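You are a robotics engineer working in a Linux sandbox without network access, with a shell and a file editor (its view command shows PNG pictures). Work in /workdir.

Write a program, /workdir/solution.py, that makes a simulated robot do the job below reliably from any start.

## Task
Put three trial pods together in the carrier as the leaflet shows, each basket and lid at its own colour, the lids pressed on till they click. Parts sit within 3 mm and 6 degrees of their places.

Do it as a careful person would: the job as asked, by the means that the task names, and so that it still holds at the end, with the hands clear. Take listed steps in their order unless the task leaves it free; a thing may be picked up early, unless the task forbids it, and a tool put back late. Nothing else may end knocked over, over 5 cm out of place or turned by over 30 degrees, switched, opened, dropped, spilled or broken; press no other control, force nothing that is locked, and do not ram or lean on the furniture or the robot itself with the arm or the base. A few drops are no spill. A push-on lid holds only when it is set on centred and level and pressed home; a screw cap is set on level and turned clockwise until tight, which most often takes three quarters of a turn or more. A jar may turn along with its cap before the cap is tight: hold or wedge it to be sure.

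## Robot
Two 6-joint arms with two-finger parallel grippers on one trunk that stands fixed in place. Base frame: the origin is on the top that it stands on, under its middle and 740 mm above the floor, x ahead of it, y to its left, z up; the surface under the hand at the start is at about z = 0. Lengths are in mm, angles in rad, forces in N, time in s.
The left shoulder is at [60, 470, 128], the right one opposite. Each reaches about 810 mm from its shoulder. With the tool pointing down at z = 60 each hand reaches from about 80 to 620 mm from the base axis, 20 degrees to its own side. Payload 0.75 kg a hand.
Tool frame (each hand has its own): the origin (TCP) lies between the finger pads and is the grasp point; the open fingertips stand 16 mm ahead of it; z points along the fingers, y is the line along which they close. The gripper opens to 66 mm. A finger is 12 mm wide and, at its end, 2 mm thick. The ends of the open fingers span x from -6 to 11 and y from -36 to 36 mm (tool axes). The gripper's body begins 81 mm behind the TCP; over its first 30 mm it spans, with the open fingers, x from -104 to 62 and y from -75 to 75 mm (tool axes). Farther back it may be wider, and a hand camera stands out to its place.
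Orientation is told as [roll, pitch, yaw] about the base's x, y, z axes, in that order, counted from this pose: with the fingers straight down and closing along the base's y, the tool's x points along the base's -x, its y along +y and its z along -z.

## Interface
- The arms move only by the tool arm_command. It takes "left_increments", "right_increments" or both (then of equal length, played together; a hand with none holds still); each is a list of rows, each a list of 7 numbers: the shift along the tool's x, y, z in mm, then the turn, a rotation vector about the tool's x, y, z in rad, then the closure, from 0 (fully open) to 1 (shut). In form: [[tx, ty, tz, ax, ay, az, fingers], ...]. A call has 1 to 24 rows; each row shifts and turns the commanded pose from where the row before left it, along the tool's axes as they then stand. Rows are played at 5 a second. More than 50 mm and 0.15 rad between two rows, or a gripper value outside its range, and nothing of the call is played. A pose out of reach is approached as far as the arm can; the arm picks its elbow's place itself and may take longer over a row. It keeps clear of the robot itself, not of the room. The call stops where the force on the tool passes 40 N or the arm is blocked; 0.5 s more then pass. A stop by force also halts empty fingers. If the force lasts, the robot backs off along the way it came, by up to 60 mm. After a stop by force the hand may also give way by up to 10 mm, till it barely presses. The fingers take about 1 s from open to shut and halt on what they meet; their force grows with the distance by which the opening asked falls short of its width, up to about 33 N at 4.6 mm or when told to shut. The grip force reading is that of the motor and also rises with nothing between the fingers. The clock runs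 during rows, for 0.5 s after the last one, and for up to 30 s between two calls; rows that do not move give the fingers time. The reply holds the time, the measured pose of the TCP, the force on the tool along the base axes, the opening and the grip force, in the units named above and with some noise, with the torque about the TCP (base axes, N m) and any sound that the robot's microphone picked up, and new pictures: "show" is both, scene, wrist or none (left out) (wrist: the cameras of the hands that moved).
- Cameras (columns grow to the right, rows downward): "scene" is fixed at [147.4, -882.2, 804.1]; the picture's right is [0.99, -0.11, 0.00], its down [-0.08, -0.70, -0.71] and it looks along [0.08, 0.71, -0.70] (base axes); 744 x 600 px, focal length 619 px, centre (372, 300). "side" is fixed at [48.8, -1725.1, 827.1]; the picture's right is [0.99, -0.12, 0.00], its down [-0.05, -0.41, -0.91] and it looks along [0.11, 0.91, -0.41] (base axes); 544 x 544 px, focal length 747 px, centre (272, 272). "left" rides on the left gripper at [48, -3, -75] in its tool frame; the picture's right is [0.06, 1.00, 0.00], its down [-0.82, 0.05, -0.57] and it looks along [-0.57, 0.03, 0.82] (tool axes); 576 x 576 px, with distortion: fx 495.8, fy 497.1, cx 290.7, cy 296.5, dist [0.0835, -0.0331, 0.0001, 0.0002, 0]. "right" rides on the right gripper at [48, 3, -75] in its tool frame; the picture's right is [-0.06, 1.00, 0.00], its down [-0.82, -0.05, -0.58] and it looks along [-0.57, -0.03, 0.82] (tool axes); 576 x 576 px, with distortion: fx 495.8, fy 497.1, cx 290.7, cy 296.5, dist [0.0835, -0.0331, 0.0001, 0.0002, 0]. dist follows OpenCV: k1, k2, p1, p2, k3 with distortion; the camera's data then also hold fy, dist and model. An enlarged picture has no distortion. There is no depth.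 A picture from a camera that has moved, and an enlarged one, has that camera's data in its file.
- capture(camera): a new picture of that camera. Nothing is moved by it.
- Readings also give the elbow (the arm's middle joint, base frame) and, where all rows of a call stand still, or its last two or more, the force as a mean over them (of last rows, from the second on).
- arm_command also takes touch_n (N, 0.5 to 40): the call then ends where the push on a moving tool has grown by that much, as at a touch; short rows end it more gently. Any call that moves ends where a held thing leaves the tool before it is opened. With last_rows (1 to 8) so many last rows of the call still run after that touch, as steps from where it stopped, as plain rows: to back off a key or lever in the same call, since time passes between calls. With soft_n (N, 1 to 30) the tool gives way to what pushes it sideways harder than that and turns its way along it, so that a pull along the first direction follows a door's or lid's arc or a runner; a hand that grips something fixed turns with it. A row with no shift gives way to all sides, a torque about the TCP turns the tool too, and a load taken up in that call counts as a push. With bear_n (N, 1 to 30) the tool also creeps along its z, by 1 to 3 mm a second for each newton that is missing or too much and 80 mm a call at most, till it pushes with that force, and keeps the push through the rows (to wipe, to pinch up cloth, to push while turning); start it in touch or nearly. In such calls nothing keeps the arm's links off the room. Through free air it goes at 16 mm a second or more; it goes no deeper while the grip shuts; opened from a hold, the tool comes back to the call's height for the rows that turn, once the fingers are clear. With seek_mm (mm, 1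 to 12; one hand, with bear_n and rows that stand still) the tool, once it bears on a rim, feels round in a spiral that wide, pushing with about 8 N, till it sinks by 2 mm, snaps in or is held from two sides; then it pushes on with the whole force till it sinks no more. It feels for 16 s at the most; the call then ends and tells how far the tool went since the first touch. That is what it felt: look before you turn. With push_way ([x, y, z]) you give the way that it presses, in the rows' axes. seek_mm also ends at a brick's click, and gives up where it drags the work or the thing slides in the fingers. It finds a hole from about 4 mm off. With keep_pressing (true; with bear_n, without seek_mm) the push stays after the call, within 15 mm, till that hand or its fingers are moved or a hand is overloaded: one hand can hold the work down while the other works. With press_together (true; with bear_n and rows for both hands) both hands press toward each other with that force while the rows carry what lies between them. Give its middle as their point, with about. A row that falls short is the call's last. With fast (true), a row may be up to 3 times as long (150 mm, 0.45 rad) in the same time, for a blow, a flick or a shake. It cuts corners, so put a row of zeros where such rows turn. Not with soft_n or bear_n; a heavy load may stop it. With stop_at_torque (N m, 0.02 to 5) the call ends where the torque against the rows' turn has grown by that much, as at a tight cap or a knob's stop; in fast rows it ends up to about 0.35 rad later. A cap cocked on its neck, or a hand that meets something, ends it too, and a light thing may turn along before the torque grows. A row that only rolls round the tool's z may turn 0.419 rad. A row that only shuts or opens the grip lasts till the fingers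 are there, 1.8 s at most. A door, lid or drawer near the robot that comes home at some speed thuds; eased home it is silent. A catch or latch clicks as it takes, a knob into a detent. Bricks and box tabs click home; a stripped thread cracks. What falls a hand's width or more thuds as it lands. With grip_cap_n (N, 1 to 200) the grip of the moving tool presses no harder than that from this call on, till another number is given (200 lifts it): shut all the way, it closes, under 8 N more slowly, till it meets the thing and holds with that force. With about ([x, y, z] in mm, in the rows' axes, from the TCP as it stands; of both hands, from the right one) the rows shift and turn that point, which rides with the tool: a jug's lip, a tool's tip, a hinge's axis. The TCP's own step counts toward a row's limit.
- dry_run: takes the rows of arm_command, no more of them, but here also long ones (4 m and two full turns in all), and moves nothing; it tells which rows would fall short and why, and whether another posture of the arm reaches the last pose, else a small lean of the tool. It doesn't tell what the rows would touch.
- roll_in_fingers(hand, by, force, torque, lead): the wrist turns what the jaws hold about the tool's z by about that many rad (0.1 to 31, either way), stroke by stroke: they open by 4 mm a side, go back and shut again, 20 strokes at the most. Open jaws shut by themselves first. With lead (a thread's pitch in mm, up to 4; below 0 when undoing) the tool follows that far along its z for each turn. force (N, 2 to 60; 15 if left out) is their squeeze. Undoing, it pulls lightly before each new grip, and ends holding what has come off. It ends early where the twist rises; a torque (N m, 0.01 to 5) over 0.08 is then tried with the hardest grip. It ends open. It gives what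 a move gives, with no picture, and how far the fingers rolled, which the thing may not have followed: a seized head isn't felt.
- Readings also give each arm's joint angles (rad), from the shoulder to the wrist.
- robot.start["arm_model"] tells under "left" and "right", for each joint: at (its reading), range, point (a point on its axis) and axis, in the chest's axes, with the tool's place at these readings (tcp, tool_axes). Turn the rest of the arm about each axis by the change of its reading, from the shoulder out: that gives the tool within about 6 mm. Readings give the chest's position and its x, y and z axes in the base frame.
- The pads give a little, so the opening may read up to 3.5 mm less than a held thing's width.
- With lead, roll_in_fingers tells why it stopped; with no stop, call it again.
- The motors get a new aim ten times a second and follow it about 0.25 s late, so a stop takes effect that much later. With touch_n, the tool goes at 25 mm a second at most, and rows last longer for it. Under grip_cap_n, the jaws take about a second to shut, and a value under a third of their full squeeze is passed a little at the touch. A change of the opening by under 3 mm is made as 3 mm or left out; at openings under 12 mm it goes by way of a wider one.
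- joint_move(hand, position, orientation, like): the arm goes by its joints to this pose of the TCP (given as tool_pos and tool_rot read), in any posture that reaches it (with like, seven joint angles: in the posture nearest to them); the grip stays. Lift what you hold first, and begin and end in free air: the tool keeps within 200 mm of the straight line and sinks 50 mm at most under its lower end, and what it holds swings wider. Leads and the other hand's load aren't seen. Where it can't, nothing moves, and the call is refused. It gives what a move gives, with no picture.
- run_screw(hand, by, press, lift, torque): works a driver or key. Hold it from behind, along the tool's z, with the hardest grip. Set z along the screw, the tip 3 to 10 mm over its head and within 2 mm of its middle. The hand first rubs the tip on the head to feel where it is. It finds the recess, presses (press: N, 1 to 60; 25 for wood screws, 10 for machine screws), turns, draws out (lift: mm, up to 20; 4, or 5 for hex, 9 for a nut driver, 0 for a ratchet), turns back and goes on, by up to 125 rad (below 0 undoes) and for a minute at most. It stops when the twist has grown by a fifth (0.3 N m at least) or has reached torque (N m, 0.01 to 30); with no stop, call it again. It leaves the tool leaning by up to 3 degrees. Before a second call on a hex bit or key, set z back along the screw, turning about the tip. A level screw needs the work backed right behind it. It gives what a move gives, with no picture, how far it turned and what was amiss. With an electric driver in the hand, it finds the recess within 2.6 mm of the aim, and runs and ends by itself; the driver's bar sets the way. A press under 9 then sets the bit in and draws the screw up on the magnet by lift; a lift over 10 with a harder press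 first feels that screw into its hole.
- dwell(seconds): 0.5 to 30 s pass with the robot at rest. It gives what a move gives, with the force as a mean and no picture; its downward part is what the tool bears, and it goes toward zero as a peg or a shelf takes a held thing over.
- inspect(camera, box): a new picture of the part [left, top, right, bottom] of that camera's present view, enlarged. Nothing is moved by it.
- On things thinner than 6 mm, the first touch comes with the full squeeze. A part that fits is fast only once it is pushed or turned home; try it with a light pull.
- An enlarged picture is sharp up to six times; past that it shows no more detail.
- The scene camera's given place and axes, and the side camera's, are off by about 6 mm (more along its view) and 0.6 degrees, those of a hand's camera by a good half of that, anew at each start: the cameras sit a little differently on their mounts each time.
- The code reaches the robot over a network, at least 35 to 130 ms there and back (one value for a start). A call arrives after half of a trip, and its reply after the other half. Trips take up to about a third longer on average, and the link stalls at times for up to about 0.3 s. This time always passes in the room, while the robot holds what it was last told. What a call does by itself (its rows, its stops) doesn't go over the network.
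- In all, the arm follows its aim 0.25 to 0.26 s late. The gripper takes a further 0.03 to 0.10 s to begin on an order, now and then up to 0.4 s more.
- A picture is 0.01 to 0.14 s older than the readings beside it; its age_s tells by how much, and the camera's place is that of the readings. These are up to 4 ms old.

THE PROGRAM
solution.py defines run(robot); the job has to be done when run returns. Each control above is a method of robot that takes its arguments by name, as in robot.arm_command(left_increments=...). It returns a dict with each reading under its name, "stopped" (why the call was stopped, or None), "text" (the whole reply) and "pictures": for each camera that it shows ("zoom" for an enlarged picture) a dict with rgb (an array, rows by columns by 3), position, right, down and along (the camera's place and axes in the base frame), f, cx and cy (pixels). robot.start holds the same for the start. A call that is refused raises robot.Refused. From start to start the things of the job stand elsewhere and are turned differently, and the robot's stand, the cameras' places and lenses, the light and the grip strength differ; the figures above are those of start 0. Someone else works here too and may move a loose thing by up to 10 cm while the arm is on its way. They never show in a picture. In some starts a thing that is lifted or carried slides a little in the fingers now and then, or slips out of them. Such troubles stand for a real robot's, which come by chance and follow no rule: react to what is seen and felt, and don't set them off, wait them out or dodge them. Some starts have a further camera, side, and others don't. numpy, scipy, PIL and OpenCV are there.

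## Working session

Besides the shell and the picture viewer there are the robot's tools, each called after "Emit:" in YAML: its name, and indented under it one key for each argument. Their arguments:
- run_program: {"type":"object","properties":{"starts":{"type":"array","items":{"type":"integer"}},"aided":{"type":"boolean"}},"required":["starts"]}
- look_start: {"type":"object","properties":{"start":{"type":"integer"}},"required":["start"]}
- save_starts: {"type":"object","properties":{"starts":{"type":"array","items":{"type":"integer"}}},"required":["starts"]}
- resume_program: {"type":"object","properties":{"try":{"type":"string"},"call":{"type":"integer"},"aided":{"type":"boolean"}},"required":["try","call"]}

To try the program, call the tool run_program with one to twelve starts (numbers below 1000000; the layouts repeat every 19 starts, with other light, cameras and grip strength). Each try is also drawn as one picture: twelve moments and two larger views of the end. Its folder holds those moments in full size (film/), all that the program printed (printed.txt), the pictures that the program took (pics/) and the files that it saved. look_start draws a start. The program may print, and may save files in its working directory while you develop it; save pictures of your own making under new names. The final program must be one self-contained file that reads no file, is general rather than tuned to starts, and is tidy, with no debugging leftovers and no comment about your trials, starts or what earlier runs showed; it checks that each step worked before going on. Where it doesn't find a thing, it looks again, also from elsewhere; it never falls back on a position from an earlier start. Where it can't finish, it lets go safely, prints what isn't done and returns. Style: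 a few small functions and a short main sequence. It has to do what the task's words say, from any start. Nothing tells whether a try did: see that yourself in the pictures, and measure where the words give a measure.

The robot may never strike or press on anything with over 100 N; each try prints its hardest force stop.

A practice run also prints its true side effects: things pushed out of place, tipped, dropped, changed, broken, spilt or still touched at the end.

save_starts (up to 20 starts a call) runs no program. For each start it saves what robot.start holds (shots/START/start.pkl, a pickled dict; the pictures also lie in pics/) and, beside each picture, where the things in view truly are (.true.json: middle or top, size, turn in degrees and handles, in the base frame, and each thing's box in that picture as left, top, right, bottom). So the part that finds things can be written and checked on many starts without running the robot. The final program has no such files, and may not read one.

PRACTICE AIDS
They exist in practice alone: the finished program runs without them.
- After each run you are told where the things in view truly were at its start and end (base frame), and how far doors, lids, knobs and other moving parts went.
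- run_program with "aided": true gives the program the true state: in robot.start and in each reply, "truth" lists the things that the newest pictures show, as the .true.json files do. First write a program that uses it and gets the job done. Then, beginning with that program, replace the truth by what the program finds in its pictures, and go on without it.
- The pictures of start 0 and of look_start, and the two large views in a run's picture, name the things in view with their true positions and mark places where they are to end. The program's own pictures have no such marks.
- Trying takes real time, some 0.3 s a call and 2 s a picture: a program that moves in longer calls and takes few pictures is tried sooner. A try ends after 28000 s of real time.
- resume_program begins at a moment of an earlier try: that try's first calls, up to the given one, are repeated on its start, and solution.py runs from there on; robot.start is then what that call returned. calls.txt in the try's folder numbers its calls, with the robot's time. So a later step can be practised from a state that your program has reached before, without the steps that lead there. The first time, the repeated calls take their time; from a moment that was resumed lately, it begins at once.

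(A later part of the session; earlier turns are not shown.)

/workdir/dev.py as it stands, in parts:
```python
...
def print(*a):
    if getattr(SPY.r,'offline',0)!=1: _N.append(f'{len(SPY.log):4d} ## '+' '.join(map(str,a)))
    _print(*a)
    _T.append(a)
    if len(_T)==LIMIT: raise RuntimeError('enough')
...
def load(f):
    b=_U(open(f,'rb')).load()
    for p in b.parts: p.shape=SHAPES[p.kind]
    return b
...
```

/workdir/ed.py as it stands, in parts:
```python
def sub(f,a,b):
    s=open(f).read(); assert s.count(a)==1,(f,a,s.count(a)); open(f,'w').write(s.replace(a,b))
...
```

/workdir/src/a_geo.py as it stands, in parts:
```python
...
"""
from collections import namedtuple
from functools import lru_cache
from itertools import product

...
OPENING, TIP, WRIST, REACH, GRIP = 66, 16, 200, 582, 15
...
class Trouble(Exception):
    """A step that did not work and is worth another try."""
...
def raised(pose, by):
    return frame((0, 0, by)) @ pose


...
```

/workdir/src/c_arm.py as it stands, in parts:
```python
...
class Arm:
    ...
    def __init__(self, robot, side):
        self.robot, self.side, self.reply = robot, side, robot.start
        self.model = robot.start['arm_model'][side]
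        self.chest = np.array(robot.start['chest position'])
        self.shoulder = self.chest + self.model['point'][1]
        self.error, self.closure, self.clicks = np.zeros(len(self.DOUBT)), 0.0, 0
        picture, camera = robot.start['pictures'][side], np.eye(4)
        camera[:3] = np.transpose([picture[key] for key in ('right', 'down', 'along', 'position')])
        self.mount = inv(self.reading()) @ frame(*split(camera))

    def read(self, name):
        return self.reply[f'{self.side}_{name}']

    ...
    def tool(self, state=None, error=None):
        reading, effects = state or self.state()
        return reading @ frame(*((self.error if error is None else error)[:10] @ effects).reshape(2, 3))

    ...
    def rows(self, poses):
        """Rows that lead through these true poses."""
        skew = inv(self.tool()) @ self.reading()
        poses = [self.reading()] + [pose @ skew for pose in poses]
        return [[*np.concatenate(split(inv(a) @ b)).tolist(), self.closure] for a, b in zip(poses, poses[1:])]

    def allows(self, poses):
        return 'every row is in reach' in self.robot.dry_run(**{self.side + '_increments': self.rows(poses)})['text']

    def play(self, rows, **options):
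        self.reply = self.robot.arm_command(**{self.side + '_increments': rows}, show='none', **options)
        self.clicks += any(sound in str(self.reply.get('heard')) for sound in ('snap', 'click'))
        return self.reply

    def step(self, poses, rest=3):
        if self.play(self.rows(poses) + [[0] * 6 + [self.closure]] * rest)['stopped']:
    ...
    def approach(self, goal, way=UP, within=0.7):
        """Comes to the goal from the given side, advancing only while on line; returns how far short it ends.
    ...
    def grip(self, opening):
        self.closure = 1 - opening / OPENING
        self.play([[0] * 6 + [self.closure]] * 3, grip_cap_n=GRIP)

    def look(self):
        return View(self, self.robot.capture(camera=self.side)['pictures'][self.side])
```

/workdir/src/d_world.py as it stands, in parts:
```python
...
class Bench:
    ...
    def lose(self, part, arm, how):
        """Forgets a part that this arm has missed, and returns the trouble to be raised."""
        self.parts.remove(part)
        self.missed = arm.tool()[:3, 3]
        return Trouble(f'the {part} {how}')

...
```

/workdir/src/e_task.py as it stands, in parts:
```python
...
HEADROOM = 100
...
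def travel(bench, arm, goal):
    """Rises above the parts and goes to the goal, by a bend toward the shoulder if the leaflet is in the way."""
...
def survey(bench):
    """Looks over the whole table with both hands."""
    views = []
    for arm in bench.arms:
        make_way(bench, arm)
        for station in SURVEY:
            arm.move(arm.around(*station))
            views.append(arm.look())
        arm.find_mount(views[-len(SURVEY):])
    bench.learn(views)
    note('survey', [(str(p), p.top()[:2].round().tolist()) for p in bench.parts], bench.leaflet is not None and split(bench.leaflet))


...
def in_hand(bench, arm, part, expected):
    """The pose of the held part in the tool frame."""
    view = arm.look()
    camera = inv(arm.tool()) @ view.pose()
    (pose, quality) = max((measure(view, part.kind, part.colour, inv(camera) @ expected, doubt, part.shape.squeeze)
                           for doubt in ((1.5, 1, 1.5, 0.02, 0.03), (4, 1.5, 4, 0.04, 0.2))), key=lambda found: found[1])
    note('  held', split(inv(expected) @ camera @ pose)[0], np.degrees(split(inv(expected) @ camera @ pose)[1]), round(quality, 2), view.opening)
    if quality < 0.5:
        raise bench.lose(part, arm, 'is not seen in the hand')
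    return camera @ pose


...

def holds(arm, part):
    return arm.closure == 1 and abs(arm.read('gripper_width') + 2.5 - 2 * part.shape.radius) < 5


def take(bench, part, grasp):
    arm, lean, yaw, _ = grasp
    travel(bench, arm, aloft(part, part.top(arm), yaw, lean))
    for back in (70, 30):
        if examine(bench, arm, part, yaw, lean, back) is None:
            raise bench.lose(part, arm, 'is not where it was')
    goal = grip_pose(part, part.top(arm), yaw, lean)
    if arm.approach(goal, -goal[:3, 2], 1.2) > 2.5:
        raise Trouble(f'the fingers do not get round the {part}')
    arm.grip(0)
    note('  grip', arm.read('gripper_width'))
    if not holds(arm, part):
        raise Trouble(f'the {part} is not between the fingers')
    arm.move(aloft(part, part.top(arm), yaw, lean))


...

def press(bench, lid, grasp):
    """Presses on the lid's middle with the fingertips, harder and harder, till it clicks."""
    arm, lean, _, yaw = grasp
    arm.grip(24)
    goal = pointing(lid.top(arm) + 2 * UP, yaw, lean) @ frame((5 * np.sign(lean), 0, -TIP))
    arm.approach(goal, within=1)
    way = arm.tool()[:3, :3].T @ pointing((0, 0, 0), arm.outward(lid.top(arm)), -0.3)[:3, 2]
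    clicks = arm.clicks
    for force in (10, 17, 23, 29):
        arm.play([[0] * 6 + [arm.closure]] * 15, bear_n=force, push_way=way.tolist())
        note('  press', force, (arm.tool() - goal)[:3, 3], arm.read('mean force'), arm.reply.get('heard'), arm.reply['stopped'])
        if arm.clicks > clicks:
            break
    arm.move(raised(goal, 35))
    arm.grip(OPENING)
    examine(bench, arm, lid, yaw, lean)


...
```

Emit:
run_program:
  starts: [101,102,103,104,105,106,107,108,109,110,111,112]

```text
start 101: the program ran to its end; ended at 697 s after 504 calls; force stops 0; side effects: none; picture: runs/020_start101/film.png
truly, at the start (base frame, mm): empty pod cup middle [402.0, 245.0, 22.0], turned -9.0 degrees; teal filter basket middle [456.0, -266.0, 21.0], turned -177.0 degrees; empty pod cup middle [452.0, 124.0, 22.0], turned -112.0 degrees; brown filter basket middle [389.0, -391.0, 21.0], turned 103.0 degrees; empty pod cup middle [296.0, 290.0, 22.0], turned 37.0 degrees; blue filter basket middle [337.0, -246.0, 21.0], turned 92.0 degrees; teal pod lid middle [135.0, -140.0, 8.0], turned -151.0 degrees; brown pod lid middle [115.0, 111.0, 8.0], turned 165.0 degrees; blue pod lid middle [191.0, -37.0, 8.0], turned -1.0 degrees; pod leaflet middle [624.0, -71.0, 133.0], turned -89.0 degrees
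truly, at the end (base frame, mm): empty pod cup middle [360.0, -50.0, 36.0], turned -34.0 degrees; teal filter basket middle [359.0, 40.0, 47.0], turned -163.0 degrees; empty pod cup middle [360.0, -141.0, 36.0], turned -150.0 degrees; brown filter basket middle [360.0, -48.0, 47.0], turned 146.0 degrees; empty pod cup middle [360.0, 40.0, 36.0], turned 19.0 degrees; teal pod lid middle [360.0, 40.0, 62.0], turned -171.0 degrees; brown pod lid middle [360.0, -50.0, 62.0], turned 133.0 degrees; blue pod lid middle [360.0, -141.0, 62.0], turned -27.0 degrees
the teal basket is not where it was; trying again
All three pods are together.

start 102: the program ran to its end; ended at 621 s after 442 calls; force stops 0; side effects: none; picture: runs/020_start102/film.png
truly, at the start (base frame, mm): empty pod cup middle [421.0, 208.0, 22.0], turned -39.0 degrees; teal filter basket middle [401.0, -332.0, 21.0], turned 33.0 degrees; empty pod cup middle [234.0, 98.0, 22.0], turned -82.0 degrees; brown filter basket middle [255.0, -443.0, 21.0], turned 18.0 degrees; empty pod cup middle [420.0, 5.0, 22.0], turned -74.0 degrees; blue filter basket middle [315.0, -327.0, 21.0], turned -36.0 degrees; teal pod lid middle [172.0, -165.0, 8.0], turned 73.0 degrees; brown pod lid middle [149.0, 49.0, 8.0], turned -96.0 degrees; blue pod lid middle [154.0, -77.0, 8.0], turned -84.0 degrees; pod leaflet middle [574.0, -125.0, 133.0], turned -90.0 degrees
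truly, at the end (base frame, mm): empty pod cup middle [310.0, -11.0, 36.0], turned -60.0 degrees; teal filter basket middle [310.0, -11.0, 47.0], turned 76.0 degrees; empty pod cup middle [310.0, -100.0, 36.0], turned -98.0 degrees; brown filter basket middle [310.0, -100.0, 47.0], turned 64.0 degrees; empty pod cup middle [310.0, -190.0, 36.0], turned -79.0 degrees; blue filter basket middle [310.0, -191.0, 47.0], turned -18.0 degrees; teal pod lid middle [310.0, -11.0, 62.0], turned 69.0 degrees; brown pod lid middle [310.0, -100.0, 62.0], turned -117.0 degrees; blue pod lid middle [310.0, -190.0, 62.0], turned -112.0 degrees
All three pods are together.

start 103: the program ran to its end; ended at 677 s after 475 calls; force stops 0; side effects: none; picture: runs/020_start103/film.png
truly, at the start (base frame, mm): empty pod cup middle [357.0, 365.0, 22.0], turned -85.0 degrees; teal filter basket middle [480.0, -337.0, 21.0], turned 142.0 degrees; empty pod cup middle [265.0, 165.0, 22.0], turned -31.0 degrees; brown filter basket middle [188.0, -359.0, 21.0], turned 140.0 degrees; empty pod cup middle [176.0, 241.0, 22.0], turned 167.0 degrees; blue filter basket middle [339.0, -300.0, 21.0], turned 29.0 degrees; teal pod lid middle [80.0, -107.0, 8.0], turned -77.0 degrees; brown pod lid middle [82.0, 89.0, 8.0], turned -28.0 degrees; blue pod lid middle [150.0, -20.0, 8.0], turned -12.0 degrees
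truly, at the end (base frame, mm): empty pod cup middle [310.0, 41.0, 36.0], turned -120.0 degrees; teal filter basket middle [310.0, 41.0, 47.0], turned -170.0 degrees; empty pod cup middle [310.0, -140.0, 36.0], turned -53.0 degrees; empty pod cup middle [310.0, -50.0, 36.0], turned 163.0 degrees; blue filter basket middle [310.0, -140.0, 47.0], turned 42.0 degrees; teal pod lid middle [310.0, 41.0, 62.0], turned -99.0 degrees; brown pod lid middle [310.0, -50.0, 62.0], turned -57.0 degrees; blue pod lid middle [310.0, -140.0, 62.0], turned -37.0 degrees
All three pods are together.

start 104: the program ran to its end; ended at 684 s after 478 calls; force stops 0; side effects: none; picture: runs/020_start104/film.png
truly, at the start (base frame, mm): empty pod cup middle [451.0, 291.0, 22.0], turned -127.0 degrees; teal filter basket middle [506.0, -266.0, 21.0], turned 7.0 degrees; empty pod cup middle [490.0, 5.0, 22.0], turned -28.0 degrees; brown filter basket middle [483.0, -369.0, 21.0], turned 130.0 degrees; empty pod cup middle [342.0, 220.0, 22.0], turned -82.0 degrees; blue filter basket middle [347.0, -379.0, 21.0], turned 96.0 degrees; teal pod lid middle [213.0, -193.0, 8.0], turned -39.0 degrees; brown pod lid middle [222.0, 69.0, 8.0], turned 2.0 degrees; blue pod lid middle [241.0, -93.0, 8.0], turned 128.0 degrees; pod leaflet middle [676.0, -100.0, 133.0], turned -90.0 degrees
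truly, at the end (base frame, mm): empty pod cup middle [410.0, -10.0, 36.0], turned -155.0 degrees; teal filter basket middle [411.0, -11.0, 47.0], turned 38.0 degrees; empty pod cup middle [410.0, -190.0, 36.0], turned -33.0 degrees; brown filter basket middle [411.0, -100.0, 47.0], turned 175.0 degrees; empty pod cup middle [410.0, -100.0, 36.0], turned -93.0 degrees; blue filter basket middle [409.0, -190.0, 47.0], turned 118.0 degrees; teal pod lid middle [410.0, -10.0, 62.0], turned -47.0 degrees; brown pod lid middle [410.0, -100.0, 62.0], turned -27.0 degrees; blue pod lid middle [410.0, -190.0, 62.0], turned 103.0 degrees
All three pods are together.

start 105: the program ran to its end; ended at 654 s after 443 calls; force stops 0; side effects: none; picture: runs/020_start105/film.png
truly, at the start (base frame, mm): empty pod cup middle [237.0, 234.0, 22.0], turned -107.0 degrees; teal filter basket middle [404.0, -282.0, 21.0], turned -179.0 degrees; empty pod cup middle [355.0, 173.0, 22.0], turned -28.0 degrees; brown filter basket middle [335.0, -486.0, 21.0], turned 125.0 degrees; empty pod cup middle [177.0, 123.0, 22.0], turned -163.0 degrees; blue filter basket middle [176.0, -345.0, 21.0], turned 169.0 degrees; teal pod lid middle [169.0, -262.0, 8.0], turned 172.0 degrees; brown pod lid middle [111.0, -6.0, 8.0], turned -179.0 degrees; blue pod lid middle [110.0, -181.0, 8.0], turned 176.0 degrees; pod leaflet middle [562.0, -128.0, 133.0], turned -96.0 degrees
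truly, at the end (base frame, mm): empty pod cup middle [310.0, -10.0, 36.0], turned -115.0 degrees; teal filter basket middle [311.0, -10.0, 47.0], turned 160.0 degrees; empty pod cup middle [310.0, -100.0, 36.0], turned -48.0 degrees; brown filter basket middle [310.0, -100.0, 47.0], turned -173.0 degrees; empty pod cup middle [310.0, -190.0, 36.0], turned 159.0 degrees; teal pod lid middle [310.0, -10.0, 62.0], turned 172.0 degrees; brown pod lid middle [310.0, -100.0, 62.0], turned 155.0 degrees; blue pod lid middle [310.0, -190.0, 62.0], turned 144.0 degrees
All three pods are together.

start 106: the program ran to its end; ended at 642 s after 466 calls; force stops 0; side effects: none; picture: runs/020_start106/film.png
truly, at the start (base frame, mm): empty pod cup middle [402.0, 316.0, 22.0], turned -119.0 degrees; teal filter basket middle [521.0, -269.0, 21.0], turned -70.0 degrees; empty pod cup middle [506.0, 126.0, 22.0], turned -68.0 degrees; brown filter basket middle [449.0, -336.0, 21.0], turned 91.0 degrees; empty pod cup middle [512.0, -122.0, 22.0], turned -59.0 degrees; blue filter basket middle [343.0, -472.0, 21.0], turned 122.0 degrees; teal pod lid middle [197.0, -257.0, 8.0], turned 106.0 degrees; brown pod lid middle [219.0, -68.0, 8.0], turned 113.0 degrees; blue pod lid middle [217.0, -171.0, 8.0], turned -94.0 degrees; pod leaflet middle [671.0, -80.0, 133.0], turned -92.0 degrees
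truly, at the end (base frame, mm): empty pod cup middle [410.0, -10.0, 36.0], turned -148.0 degrees; teal filter basket middle [409.0, -10.0, 47.0], turned -43.0 degrees; empty pod cup middle [410.0, -101.0, 36.0], turned -90.0 degrees; brown filter basket middle [409.0, -100.0, 47.0], turned 120.0 degrees; empty pod cup middle [410.0, -190.0, 36.0], turned -59.0 degrees; blue filter basket middle [409.0, -191.0, 47.0], turned 153.0 degrees; teal pod lid middle [410.0, -10.0, 62.0], turned 105.0 degrees; brown pod lid middle [410.0, -101.0, 62.0], turned 91.0 degrees; blue pod lid middle [410.0, -190.0, 62.0], turned -117.0 degrees
the empty cup is not where it was; trying again
All three pods are together.

start 107: the program ran to its end; ended at 664 s after 465 calls; force stops 0; side effects: none; picture: runs/020_start107/film.png
truly, at the start (base frame, mm): empty pod cup middle [275.0, 133.0, 22.0], turned -78.0 degrees; teal filter basket middle [451.0, -286.0, 21.0], turned -9.0 degrees; empty pod cup middle [545.0, 97.0, 22.0], turned -33.0 degrees; brown filter basket middle [406.0, -380.0, 21.0], turned 124.0 degrees; empty pod cup middle [392.0, 275.0, 22.0], turned 3.0 degrees; blue filter basket middle [294.0, -308.0, 21.0], turned 6.0 degrees; teal pod lid middle [221.0, -101.0, 8.0], turned 113.0 degrees; brown pod lid middle [167.0, 5.0, 8.0], turned 161.0 degrees; blue pod lid middle [260.0, 14.0, 8.0], turned -11.0 degrees; pod leaflet middle [625.0, -211.0, 133.0], turned -80.0 degrees
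truly, at the end (base frame, mm): empty pod cup middle [410.0, -190.0, 36.0], turned -111.0 degrees; teal filter basket middle [410.0, -10.0, 47.0], turned 10.0 degrees; empty pod cup middle [410.0, -100.0, 36.0], turned -54.0 degrees; brown filter basket middle [410.0, -101.0, 47.0], turned 156.0 degrees; empty pod cup middle [410.0, -10.0, 36.0], turned -21.0 degrees; blue filter basket middle [410.0, -191.0, 47.0], turned 10.0 degrees; teal pod lid middle [410.0, -10.0, 62.0], turned 98.0 degrees; brown pod lid middle [410.0, -100.0, 62.0], turned 128.0 degrees; blue pod lid middle [410.0, -190.0, 62.0], turned -40.0 degrees; pod leaflet middle [625.0, -211.0, 133.0], turned -80.0 degrees
All three pods are together.

start 108: the program ran to its end; ended at 754 s after 529 calls; force stops 0; side effects: none; picture: runs/020_start108/film.png
truly, at the start (base frame, mm): empty pod cup middle [195.0, 169.0, 22.0], turned -120.0 degrees; teal filter basket middle [380.0, -327.0, 21.0], turned -123.0 degrees; empty pod cup middle [347.0, 362.0, 22.0], turned -125.0 degrees; brown filter basket middle [366.0, -464.0, 21.0], turned 82.0 degrees; empty pod cup middle [335.0, 176.0, 22.0], turned -76.0 degrees; blue filter basket middle [198.0, -309.0, 21.0], turned -104.0 degrees; teal pod lid middle [144.0, -206.0, 8.0], turned 87.0 degrees; brown pod lid middle [166.0, 67.0, 8.0], turned -161.0 degrees; blue pod lid middle [132.0, -81.0, 8.0], turned 88.0 degrees; pod leaflet middle [512.0, 2.0, 133.0], turned -91.0 degrees
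truly, at the end (base frame, mm): empty pod cup middle [310.0, -140.0, 36.0], turned -147.0 degrees; teal filter basket middle [311.0, 40.0, 47.0], turned -84.0 degrees; empty pod cup middle [310.0, 40.0, 36.0], turned -167.0 degrees; brown filter basket middle [309.0, -50.0, 47.0], turned 138.0 degrees; empty pod cup middle [310.0, -50.0, 36.0], turned -89.0 degrees; blue filter basket middle [310.0, -140.0, 47.0], turned -106.0 degrees; teal pod lid middle [310.0, 40.0, 62.0], turned 77.0 degrees; brown pod lid middle [310.0, -50.0, 62.0], turned -149.0 degrees; blue pod lid middle [310.0, -140.0, 62.0], turned 66.0 degrees
the brown lid is not where it was; trying again
All three pods are together.

start 109: the program ran to its end; ended at 618 s after 443 calls; force stops 0; side effects: none; picture: runs/020_start109/film.png
truly, at the start (base frame, mm): empty pod cup middle [519.0, -142.0, 22.0], turned -162.0 degrees; teal filter basket middle [498.0, -304.0, 21.0], turned -76.0 degrees; empty pod cup middle [491.0, 8.0, 22.0], turned 132.0 degrees; brown filter basket middle [375.0, -360.0, 21.0], turned 21.0 degrees; empty pod cup middle [411.0, 168.0, 22.0], turned 148.0 degrees; blue filter basket middle [257.0, -278.0, 21.0], turned -91.0 degrees; teal pod lid middle [178.0, -187.0, 8.0], turned -72.0 degrees; brown pod lid middle [239.0, -13.0, 8.0], turned -49.0 degrees; blue pod lid middle [265.0, -102.0, 8.0], turned 102.0 degrees; pod leaflet middle [666.0, -68.0, 133.0], turned -89.0 degrees
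truly, at the end (base frame, mm): empty pod cup middle [410.0, -190.0, 36.0], turned -157.0 degrees; teal filter basket middle [411.0, -11.0, 47.0], turned -47.0 degrees; empty pod cup middle [410.0, -100.0, 36.0], turned 151.0 degrees; brown filter basket middle [411.0, -100.0, 47.0], turned 58.0 degrees; empty pod cup middle [410.0, -10.0, 36.0], turned 133.0 degrees; blue filter basket middle [411.0, -190.0, 47.0], turned -97.0 degrees; teal pod lid middle [410.0, -10.0, 62.0], turned -88.0 degrees; brown pod lid middle [410.0, -100.0, 62.0], turned -69.0 degrees; blue pod lid middle [410.0, -190.0, 62.0], turned 80.0 degrees
All three pods are together.

start 110: the program ran to its end; ended at 677 s after 480 calls; force stops 0; side effects: none; picture: runs/020_start110/film.png
truly, at the start (base frame, mm): empty pod cup middle [239.0, 18.0, 22.0], turned 11.0 degrees; teal filter basket middle [385.0, -301.0, 21.0], turned 84.0 degrees; empty pod cup middle [289.0, 161.0, 22.0], turned -139.0 degrees; brown filter basket middle [290.0, -390.0, 21.0], turned 16.0 degrees; empty pod cup middle [509.0, 187.0, 22.0], turned -21.0 degrees; blue filter basket middle [305.0, -289.0, 21.0], turned -101.0 degrees; teal pod lid middle [198.0, -228.0, 8.0], turned 139.0 degrees; brown pod lid middle [175.0, 143.0, 8.0], turned 109.0 degrees; blue pod lid middle [139.0, 47.0, 8.0], turned -106.0 degrees; pod leaflet middle [597.0, -82.0, 133.0], turned -93.0 degrees
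truly, at the end (base frame, mm): empty pod cup middle [360.0, -140.0, 36.0], turned -11.0 degrees; teal filter basket middle [360.0, 40.0, 47.0], turned 112.0 degrees; empty pod cup middle [360.0, -50.0, 36.0], turned -145.0 degrees; brown filter basket middle [360.0, -50.0, 47.0], turned 49.0 degrees; empty pod cup middle [360.0, 40.0, 36.0], turned -42.0 degrees; blue filter basket middle [360.0, -139.0, 47.0], turned -92.0 degrees; teal pod lid middle [360.0, 40.0, 62.0], turned 139.0 degrees; brown pod lid middle [360.0, -50.0, 62.0], turned 84.0 degrees; blue pod lid middle [360.0, -140.0, 62.0], turned -145.0 degrees
All three pods are together.

start 111: the program ran to its end; ended at 649 s after 469 calls; force stops 0; side effects: none; picture: runs/020_start111/film.png
truly, at the start (base frame, mm): empty pod cup middle [115.0, 52.0, 22.0], turned 43.0 degrees; teal filter basket middle [503.0, -218.0, 21.0], turned 157.0 degrees; empty pod cup middle [447.0, 232.0, 22.0], turned -41.0 degrees; brown filter basket middle [452.0, -291.0, 21.0], turned 177.0 degrees; empty pod cup middle [353.0, 243.0, 22.0], turned 137.0 degrees; blue filter basket middle [322.0, -188.0, 21.0], turned 68.0 degrees; teal pod lid middle [303.0, -281.0, 8.0], turned 163.0 degrees; brown pod lid middle [272.0, -34.0, 8.0], turned -97.0 degrees; blue pod lid middle [164.0, -70.0, 8.0], turned 58.0 degrees; pod leaflet middle [672.0, -65.0, 133.0], turned -89.0 degrees
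truly, at the end (base frame, mm): empty pod cup middle [410.0, -90.0, 36.0], turned 5.0 degrees; teal filter basket middle [410.0, 90.0, 47.0], turned -178.0 degrees; empty pod cup middle [410.0, 0.0, 36.0], turned -61.0 degrees; brown filter basket middle [411.0, 1.0, 47.0], turned -152.0 degrees; empty pod cup middle [410.0, 90.0, 36.0], turned 122.0 degrees; blue filter basket middle [410.0, -90.0, 47.0], turned 66.0 degrees; teal pod lid middle [410.0, 90.0, 62.0], turned 163.0 degrees; brown pod lid middle [410.0, 0.0, 62.0], turned -107.0 degrees; blue pod lid middle [410.0, -90.0, 62.0], turned 30.0 degrees
All three pods are together.

start 112: the program ran to its end; ended at 668 s after 452 calls; force stops 0; side effects: none; picture: runs/020_start112/film.png
truly, at the start (base frame, mm): empty pod cup middle [232.0, 175.0, 22.0], turned 178.0 degrees; teal filter basket middle [471.0, -341.0, 21.0], turned -115.0 degrees; empty pod cup middle [167.0, 294.0, 22.0], turned -42.0 degrees; brown filter basket middle [348.0, -384.0, 21.0], turned -156.0 degrees; empty pod cup middle [368.0, 146.0, 22.0], turned -119.0 degrees; blue filter basket middle [325.0, -299.0, 21.0], turned 30.0 degrees; teal pod lid middle [105.0, -184.0, 8.0], turned 58.0 degrees; brown pod lid middle [166.0, -38.0, 8.0], turned 171.0 degrees; blue pod lid middle [205.0, -135.0, 8.0], turned 42.0 degrees; pod leaflet middle [556.0, -54.0, 133.0], turned -95.0 degrees
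truly, at the end (base frame, mm): empty pod cup middle [310.0, -50.0, 36.0], turned 172.0 degrees; teal filter basket middle [311.0, 41.0, 47.0], turned -72.0 degrees; empty pod cup middle [310.0, 40.0, 36.0], turned -47.0 degrees; brown filter basket middle [310.0, -50.0, 47.0], turned -114.0 degrees; empty pod cup middle [310.0, -140.0, 36.0], turned -142.0 degrees; blue filter basket middle [310.0, -140.0, 47.0], turned 50.0 degrees; teal pod lid middle [310.0, 40.0, 62.0], turned 41.0 degrees; brown pod lid middle [310.0, -50.0, 62.0], turned 154.0 degrees; blue pod lid middle [310.0, -140.0, 62.0], turned 96.0 degrees
All three pods are together.
```

View /workdir/runs/020_start103/film.png

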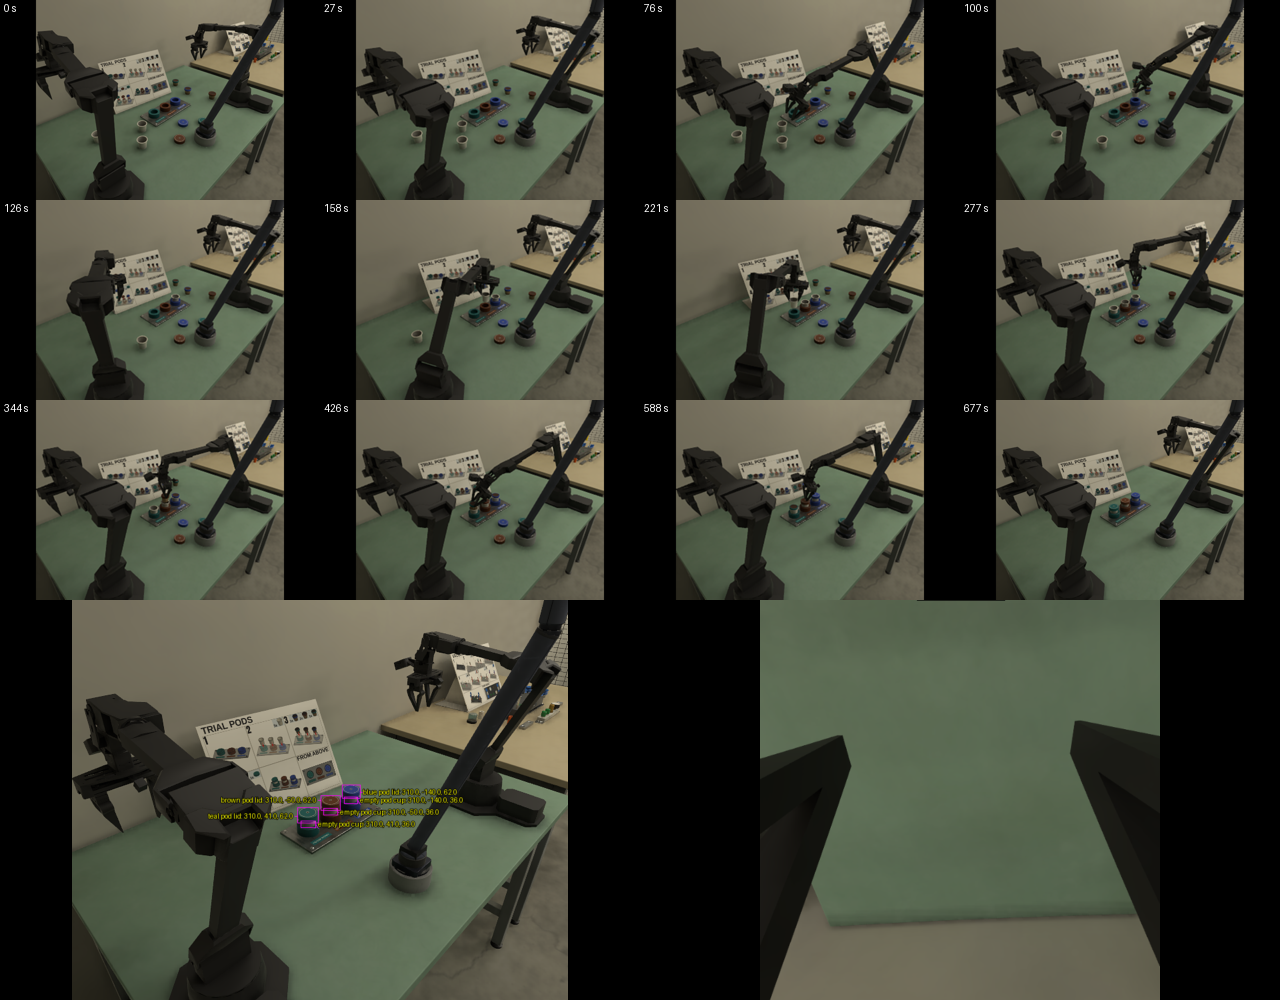

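```bash
cd /workdir && cp solution.py old/solution_020.py && ls runs/020_start103 && head -30 runs/020_start103/calls.txt && tail -5 runs/020_start103/calls.txt && nproc
```

```text
calls.txt
film
film.png
pics
printed.txt
solution.py
1 1.8 s arm_command
2 4.0 s arm_command
3 4.1 s capture
4 6.3 s arm_command
5 6.4 s capture
6 8.7 s arm_command
7 8.7 s capture
8 10.8 s arm_command
9 10.8 s capture
10 13.3 s arm_command
11 14.8 s arm_command
12 14.9 s capture
13 17.2 s arm_command
14 17.3 s capture
15 19.5 s arm_command
16 19.6 s capture
17 21.8 s arm_command
18 21.9 s capture
19 24.1 s arm_command
20 24.2 s capture
21 26.8 s arm_command
22 28.6 s arm_command
23 28.7 s capture
24 30.9 s arm_command
25 31.0 s capture
26 33.2 s arm_command
27 33.3 s capture
28 35.3 s arm_command
29 35.4 s capture
30 37.9 s arm_command
471 669.8 s arm_command
472 669.9 s capture
473 672.4 s arm_command
474 674.8 s arm_command
475 677.2 s arm_command
2
```

```bash
cd /workdir && grep -n -B8 -A6 '##' runs/018_start3/notes.txt | cut -c1-200 | head -60; cat t12.py t15.py; cat ed.py
```

```text
65- 264   look brown basket 70 (([309.2, -50.3,  68. ]), (67.7), ([-0.2,  0.2]), (0.96))
66- 264   off [-1.2  0.4  0. ]
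67- 266 plan teal basket [ 382.8 -334.1   41. ] -> [310.7  39.1  68. ] right lean 0.2 turns [0. 0.] cost 0.6 dry 2
68- 271   look empty cup 70 (([310.9,  39.5,  59. ]), (58.6), ([-0.3,  0.1]), (1.0))
69- 276   look teal basket 70 (([ 382.4, -334.2,   41. ]), (42.0), ([0.1, 0.8]), (0.99))
70- 278   look teal basket 30 (([ 382.3, -334.2,   41. ]), (41.8), ([0.1, 0.5]), (1.0))
71- 283    approach 5 left -0.2 [ 0.4 -0.2  0.1] push 1.5 3.0
72- 284   grip 45.8
73: 285 ## the right arm stopped: stopped in row 7 (right hand): the held thing left the tool; the commanded pose is now the measured one; trying again
74- 288 plan teal basket [ 382.3 -334.2   41. ] -> [310.8  39.2  68. ] right lean 0.2 turns [0. 0.] cost 0.6 dry 2
75- 291   look teal basket 70 False
76: 291 ## the teal basket is not where it was; trying again
77- 293   search right [ 435.9 -332.7] []
78- 295   search right [ 366.1 -212.2] []
79- 298   search right [ 225.3 -357. ] []
80- 300   search right [ 259.2 -449.9] []
81- 303   search right [ 460.2 -469.9] []
82- 307   search right [ 150.9 -291.7] []
--
87- 325   search left [128.2  75.9] []
88- 328   search left [366.1 212.4] []
89- 330   search left [435.9 332.9] []
90- 333   search left [150.9 291.9] []
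91- 335   search left [ 64.4 270.1] []
92- 338   search left [225.3 357.2] []
93- 340   search left [259.2 450.1] []
94- 343   search left [460.2 470.1] []
95: 343 ## Not done: no basket is to be found for the teal pod
96- 346 plan blue lid [131.2 -41.7  16. ] -> [ 309.8 -140.1   71.5] right lean 0.0 turns [0. 0.] cost 0.0 dry 2
97- 351   look blue lid 70 (([131.6, -41.9,  16. ]), (15.1), ([-0.2,  0. ]), (0.97))
98- 353   look blue lid 30 (([131.3, -42.2,  16. ]), (15.3), ([-0.2,  0.2]), (0.99))
99- 357    approach 4 left -0.5 [ 0.2 -0.7  0. ] push 1.9 2.2
100- 358   grip 54.0
101- 363   held [0.8 0.7 0.4] [ 0.  -0.5  0. ] 0.86 54.0
--
116- 408   grip 54.0
117- 413   held [1.8 0.5 3.2] [-0.2  0.  -0. ] 0.84 54.0
118- 418    approach 5 left -1.7 [ 0.4 -0.6  0. ] push 0.3 2
119- 419   held [-0.5  0.   0.3] [-0.  -0.5 -0. ] 0.88 54.0
120- 424    approach 5 left 0.2 [ 0.2 -0.1  0. ] push 0.3 2
121- 427    approach 3 left 2.1 [0.3 0.2 0. ] push 6.6 2
122- 432   look brown lid 70 (([310.1, -49.9,  71.5]), (72.0), ([-0. ,  0.1]), (0.94))
123- 432   off [0.3 0.5 0. ]
124: 435 ## Not all done.
import sys
from replay import *
import core as C
f=Fake(sys.argv[1]); a,b=int(sys.argv[2]),int(sys.argv[3])
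arms={s:C.Arm(f,s) for s in('left','right')}; aim={s:arms[s].reading() for s in arms}
np.set_printoptions(precision=1, suppress=True, linewidth=220)
for i,(n,k,r) in enumerate(f.log,1):
    if n!='arm_command' or isinstance(r,str): continue
    for s in arms:
        if s+'_increments' in k:
            old=aim[s]; p0=arms[s].reading()
            for row in k[s+'_increments']: aim[s]=aim[s]@C.frame(row[:3],row[3:6])
            arms[s].reply=r; p=arms[s].reading()
            if a<=i<=b: print(i,s[0],len(k[s+'_increments']),'cmd',(aim[s]-old)[:3,3],'got',(p-p0)[:3,3],'pos',p[:3,3],'lag',(p-aim[s])[:3,3],np.degrees(C.Rotation.from_matrix(p[:3,:3]@aim[s][:3,:3].T).as_rotvec()),'F',np.array(r[s+'_ft_force']),r[s+'_gripper_width'],r['stopped'] or '',r.get('heard') or '')
import sys,pickle
run,name=sys.argv[1],sys.argv[2]; a,b=int(sys.argv[3]),int(sys.argv[4])
D=pickle.load(open(run+'/log.pkl','rb'))
for i in range(a,b+1):
    n,k,r=D['log'][i-1]
    if isinstance(r,dict): print(i,n,r.get('clock'),[(t['centre'],t['tilt'],t['yaw'],t['foot_top_z']) for t in r.get('truth',[]) if name in t['name']])
def sub(f,a,b):
    s=open(f).read(); assert s.count(a)==1,(f,a,s.count(a)); open(f,'w').write(s.replace(a,b))
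def cut(f,a,b,new):
    s=open(f).read(); i=s.index(a); j=s.index(b,i+1) if b else len(s); open(f,'w').write(s[:i]+new+s[j:])
```

```bash
cd /workdir && python t12.py runs/018_start3 283 288; python t15.py runs/018_start3 'teal filter' 283 300; python - <<'E'
import pickle
D=pickle.load(open('runs/018_start3/log.pkl','rb'))
for i in (284,285):
    n,k,r=D['log'][i-1]; print(i,k); print(r['text'][:1500])
E
cat runs/018_start3/printed.txt
```

```text
283 r 4 cmd [ 0.3  0.3 -3. ] got [ 0.5  0.3 -3.2] pos [ 384.9 -331.5   48. ] lag [0.9 1.3 4.5] [ 1.2 -0.3 -0.4] F [-0.2  0.2  1.5] 66.0  
284 r 3 cmd [0. 0. 0.] got [0.2 0.  0. ] pos [ 385.1 -331.5   48. ] lag [1.1 1.3 4.5] [ 1.  -0.6 -0.2] F [-0.6 -0.4  3.3] 45.8  
285 r 7 cmd [  0.4   1.9 100.1] got [-1.5  0.5 90. ] pos [ 383.6 -331.   138. ] lag [-0.8 -0.  -5.7] [ 0.3  0.9 -0.3] F [-0.4 -0.2 -1.6] 15.6 stopped in row 7 (right hand): the held thing left the tool; the commanded pose is now the measured one 
286 r 3 cmd [0. 0. 0.] got [0.  0.1 0.1] pos [ 383.6 -330.9  138.1] lag [-0.8  0.1 -5.6] [ 0.4  1.  -0.2] F [0.  1.3 0.5] 66.0  
283 arm_command 395.7 [([384.0, -334.0, 21.0], 0, -3.0, [0.0, 41.0])]
284 arm_command 397.3 [([384.0, -334.0, 20.0], 0, -3.0, [0.0, 41.0])]
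285 arm_command 399.0 [([292.0, -314.0, 22.0], 177, 161.0, [1.0, 44.0])]
286 arm_command 401.0 [([291.0, -316.0, 21.0], 180, -173.0, [0.0, 41.0])]
287 dry_run None [([291.0, -316.0, 21.0], 180, -173.0, [0.0, 41.0])]
288 dry_run None [([291.0, -316.0, 21.0], 180, -173.0, [0.0, 41.0])]
289 arm_command 402.7 [([291.0, -316.0, 21.0], 180, -173.0, [0.0, 41.0])]
290 arm_command 404.1 [([291.0, -316.0, 21.0], 180, -173.0, [0.0, 41.0])]
291 capture None [([291.0, -316.0, 21.0], 180, -173.0, [0.0, 41.0])]
292 arm_command 406.7 [([291.0, -316.0, 21.0], 180, -173.0, [0.0, 41.0])]
293 capture None [([291.0, -316.0, 21.0], 180, -173.0, [0.0, 41.0])]
294 arm_command 409.7 [([291.0, -316.0, 21.0], 180, -173.0, [0.0, 41.0])]
295 capture None [([291.0, -316.0, 21.0], 180, -173.0, [0.0, 41.0])]
296 arm_command 413.1 [([291.0, -316.0, 21.0], 180, -173.0, [0.0, 41.0])]
297 arm_command 414.7 [([291.0, -316.0, 21.0], 180, -173.0, [0.0, 41.0])]
298 capture None [([291.0, -316.0, 21.0], 180, -173.0, [0.0, 41.0])]
299 arm_command 417.5 [([291.0, -316.0, 21.0], 180, -173.0, [0.0, 41.0])]
300 capture None [([291.0, -316.0, 21.0], 180, -173.0, [0.0, 41.0])]
284 {'right_increments': [[0, 0, 0, 0, 0, 0, 1.0], [0, 0, 0, 0, 0, 0, 1.0], [0, 0, 0, 0, 0, 0, 1.0]], 'show': 'none', 'grip_cap_n': 200}
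clock: 397.3
left_tool_pos: [312.4, 476.0, 258.9]
left_tool_rot: [0.023, 0.005, -0.014]
left_ft_force: [0.3, 0.0, -0.1]
left_mean force: [-0.2, -0.23, 0.02]
left_torque: [0.0, 0.0, -0.01]
left_gripper_width: 66.0
left_gripper_force: 0.1
left_joint angles: [-0.005, -0.344, 0.0, 1.82, -0.023, 1.67, -0.023]
left_elbow: [14.9, 470.0, 431.0]
right_tool_pos: [385.1, -331.5, 48.0]
right_tool_rot: [-0.054, -0.206, 0.473]
right_ft_force: [-0.6, -0.4, 3.3]
right_mean force: [-0.18, -0.39, 3.51]
right_torque: [-0.12, 0.06, 0.03]
right_gripper_width: 45.8
right_gripper_force: 33.2
right_joint angles: [0.428, 0.047, 0.0, 2.175, -0.068, 0.714, 0.005]
right_elbow: [127.0, -439.9, 424.8]
right joints allow a turn about the tool's z of: [2.967, -2.967]
chest position: [0.2, 0.1, 128.0]
chest axes: [[1.0, 0.0, 0.0], [0.0, 1.0, 0.0], [0.0, 0.0, 1.0]]
285 {'right_increments': [[-5.024037260882665, -1.213405822884397, -24.500979679432366, -0.0009030051306480128, 0.00010216244788190347, 0.0003939819695933995, 1.0], [-5.022007056518106, -1.1893024404529342, -24.50257664488404, -0.0009030051306480187, 0.00010216244788191273, 0.0003939819695933037, 1.0], [-5.019967193703025, -1.1651984276410872, -24.50415163666731, -0.0009030051306480165, 0.00010216244788196156, 0.0003939819695933587, 1.0], [-5.017917674438905, -1.141093808096855, -24.505704653236933, -0.0009030051306480167, 0.00010216244788193042, 0.0003939819695934521, 1.0], [0, 0, 0, 0, 0, 0, 1.0], [0, 0, 0, 0, 0, 0, 1.0], [0, 0, 0, 0, 0, 0, 1.0]], 'show': 'none'}
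clock: 399.0
left_tool_pos: [312.4, 476.0, 258.9]
left_tool_rot: [0.023, 0.005, -0.014]
left_ft_force: [-0.1, -0.7, -0.7]
left_mean force: [-0.11, -0.12, 0.28]
left_torque: [0.0, 0.01, 0.0]
left_gripper_width: 66.0
left_gripper_force: 0.0
left_joint angles: [-0.005, -0.344, 0.0, 1.82, -0.023, 1.67, -0.023]
left_elbow: [14.9, 470.0, 431.0]
right_tool_pos: [383.6, -331.0, 138.0]
right_tool_rot: [-0.049, -0.178, 0.471]
right_ft_force: [-0.4, -0.2, -1.6]
right_mean force: [0.06, 0.31, -2.33]
right_torque: [0.0, -0.12, 0.01]
right_gripper_width: 15.6
right_gripper_force: 0.1
right_joint angles: [0.428, -0.089, 0.0, 1.991, -0.047, 1.061, -0.021]
right_elbow: [89.9, -456.1, 431.7]
right joints allow a turn about the tool's z of: [2.967, -2.967]
chest position: [0.2, 0.1, 128.0]
chest axes: [[1.0, 0.0, 0.0], [0.0, 1.0, 0.0], [0.0, 0.0, 1.0]]
stopped in row 7 (right hand): the held thing left the tool; the commanded pose is now the measured one
the right arm stopped: stopped in row 7 (right hand): the held thing left the tool; the commanded pose is now the measured one; trying again
the teal basket is not where it was; trying again
Not done: no basket is to be found for the teal pod
Not all done.
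```

```bash
cd /workdir && python scan.py runs/019_start* runs/018_start8 2>&1 | cut -c1-170 | head -90; python - <<'E'
import pickle
D=pickle.load(open('runs/019_start3/log.pkl','rb'))
print(D['log'][-1][2]['truth'][:3])
E
```

```text
runs/019_start10 452
     cup #1   68   held [-2.  -0.3  0.9] [-3.1  0.4 -0. ] 0.83 46.6
      100 ## the empty cup is not where it was; trying again
runs/019_start11 478
     cup #1  117   held [-4.5 -0.2  1.9] [ 0.8 -4.1 -0. ] 0.69 45.5
      307    approach 14 left -1.8 [ 0.5 -0.1  0. ] push 1.3 2
     115 tilt empty pod cup [442.0, -20.0, 142.0] 6
     402 tilt brown pod lid [409.0, -102.0, 67.0] 6
runs/019_start12 477
     lid #1  332   held [1.4 0.2 3.8] [-0.1  0.3 -0. ] 0.85 54.0
     133 tilt empty pod cup [409.0, -99.0, 41.0] 6
runs/019_start13 479
runs/019_start14 454
runs/019_start15 482
     lid #3  389   held [0.2 0.1 0.2] [-0.5  2.8  0. ] 0.97 54.4
runs/019_start16 484
       55 ## the empty cup is not where it was; trying again
     cup #1   90   held [ 0.9 -0.1  3.8] [ 0.3  0.5 -0. ] 0.82 45.8
     basket #1  305   held [-0.2 -0.  -0.3] [-0.   0.8  0. ] 0.52 46.0
     basket #2  311   held [ 0.1  0.  -0.1] [-0.  0. -0.] 0.57 45.8
     475 tilt teal filter basket [410.0, 87.0, 49.0] 6
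     475 tilt empty pod cup [409.0, 89.0, 38.0] 6
     475 tilt teal pod lid [408.0, 87.0, 64.0] 6
runs/019_start17 464
runs/019_start18 442
     lid #1  355   held [-0.6 -0.1  3.8] [ 0.1 -0.5 -0. ] 0.88 54.3
runs/019_start3 455
     cup #1   69   held [ 1.1  0.2 -1.6] [0.1 0.4 0. ] 0.67 47.0
runs/019_start9 472
runs/018_start8 511
     cup #2   72   held [-0.4  0.2 -3.3] [ 0.8 -3.5 -0. ] 0.71 46.6
      191 ## the blue basket is not where it was; trying again
      335    approach 18 left -1.3 [-0.7  0.7  0. ] push -0.8 2
     lid #3  378   held [-0.  -0.   0.1] [ 0.   0.4 -0. ] 0.97 54.5
     79 tilt empty pod cup [311.0, -139.0, 39.0] 6
     80 force [1.2, -0.2, 1.2] [-5.5, -7.9, 11.9]
cup off pct [0.7 1.2 1.6]
basket off pct [0.8 1.3 1.6]
lid off pct [0.6 1.2 1.3]
snap at (array([ 0, 17, 23]), array([ 1, 17, 18]))
[{'name': 'empty pod cup', 'centre': [310.0, -50.0, 36.0], 'size': [50.0, 50.0, 45.0], 'yaw': 58.0, 'tilt': 0, 'foot_top_z': [14.0, 59.0]}, {'name': 'teal filter basket', 'centre': [310.0, 40.0, 47.0], 'size': [48.0, 48.0, 41.0], 'yaw': 38.0, 'tilt': 0, 'foot_top_z': [27.0, 68.0]}, {'name': 'empty pod cup', 'centre': [310.0, 40.0, 36.0], 'size': [50.0, 50.0, 45.0], 'yaw': -82.0, 'tilt': 0, 'foot_top_z': [14.0, 59.0]}]
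```

```bash
cd /workdir && python - <<'E'
from ed import *
A,B,Cc,D,T='src/a_geo.py','src/b_vis.py','src/c_arm.py','src/d_world.py','src/e_task.py'
sub(A,"from collections import namedtuple\n","from collections import namedtuple\nfrom contextlib import suppress\n")
sub(Cc,"self.error, self.closure, self.clicks = np.zeros(len(self.DOUBT)), 0.0, 0","self.error, self.closure, self.clicks, self.taken_at = np.zeros(len(self.DOUBT)), 0.0, 0, None")
sub(Cc,"""        return 'every row is in reach' in self.robot.dry_run(**{self.side + '_increments': self.rows(poses)})['text']
""","""        with suppress(self.robot.Refused):
            return 'every row is in reach' in self.robot.dry_run(**{self.side + '_increments': self.rows(poses)})['text']
""")
sub(Cc,"""        self.reply = self.robot.arm_command(**{self.side + '_increments': rows}, show='none', **options)
""","""        try:
            self.reply = self.robot.arm_command(**{self.side + '_increments': rows}, show='none', **options)
        except self.robot.Refused as refusal:
            raise Trouble(f'the {self.side} arm refuses: {refusal}')
""")
sub(Cc,"""    def look(self):""","""    def holds(self):
        return self.closure == 1 and self.read('gripper_width') > 36

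    def look(self):""")
sub(T,"""def holds(arm, part):
    return arm.closure == 1 and abs(arm.read('gripper_width') + 2.5 - 2 * part.shape.radius) < 5


""","")
sub(T,"""    if not holds(arm, part):
        raise Trouble(f'the {part} is not between the fingers')
""","""    arm.taken_at = arm.tool()
    if abs(arm.read('gripper_width') + 2.5 - 2 * part.shape.radius) > 5:
        raise Trouble(f'the {part} is not between the fingers')
""")
sub(T,"""    if quality < 0.5:
        raise bench.lose(part, arm, 'is not seen in the hand')
""","""    if quality < 0.35 or not arm.holds():
        raise Trouble(f'the {part} is not seen in the hand')
""")
sub(T,"""def press(bench, lid, grasp):""","""def let_go(bench):
    \"\"\"Opens the hands; what one still holds is first put back where it was taken.\"\"\"
    for arm in bench.arms:
        with suppress(Trouble):
            if arm.holds() and norm((arm.tool() - arm.taken_at)[:3, 3]) > 5:
                travel(bench, arm, raised(arm.taken_at, HEADROOM))
                arm.approach(arm.taken_at, within=2)
        if arm.closure:
            arm.grip(OPENING)


def press(bench, lid, grasp):""")
sub(T,"""            for arm in bench.arms:
                if arm.closure:
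                    arm.grip(OPENING)
    raise Lost""","""            let_go(bench)
    raise Lost""")
sub('dev.py','LIMIT=5','LIMIT=9')
E
./build.sh && echo ok
```

```text
ok
```

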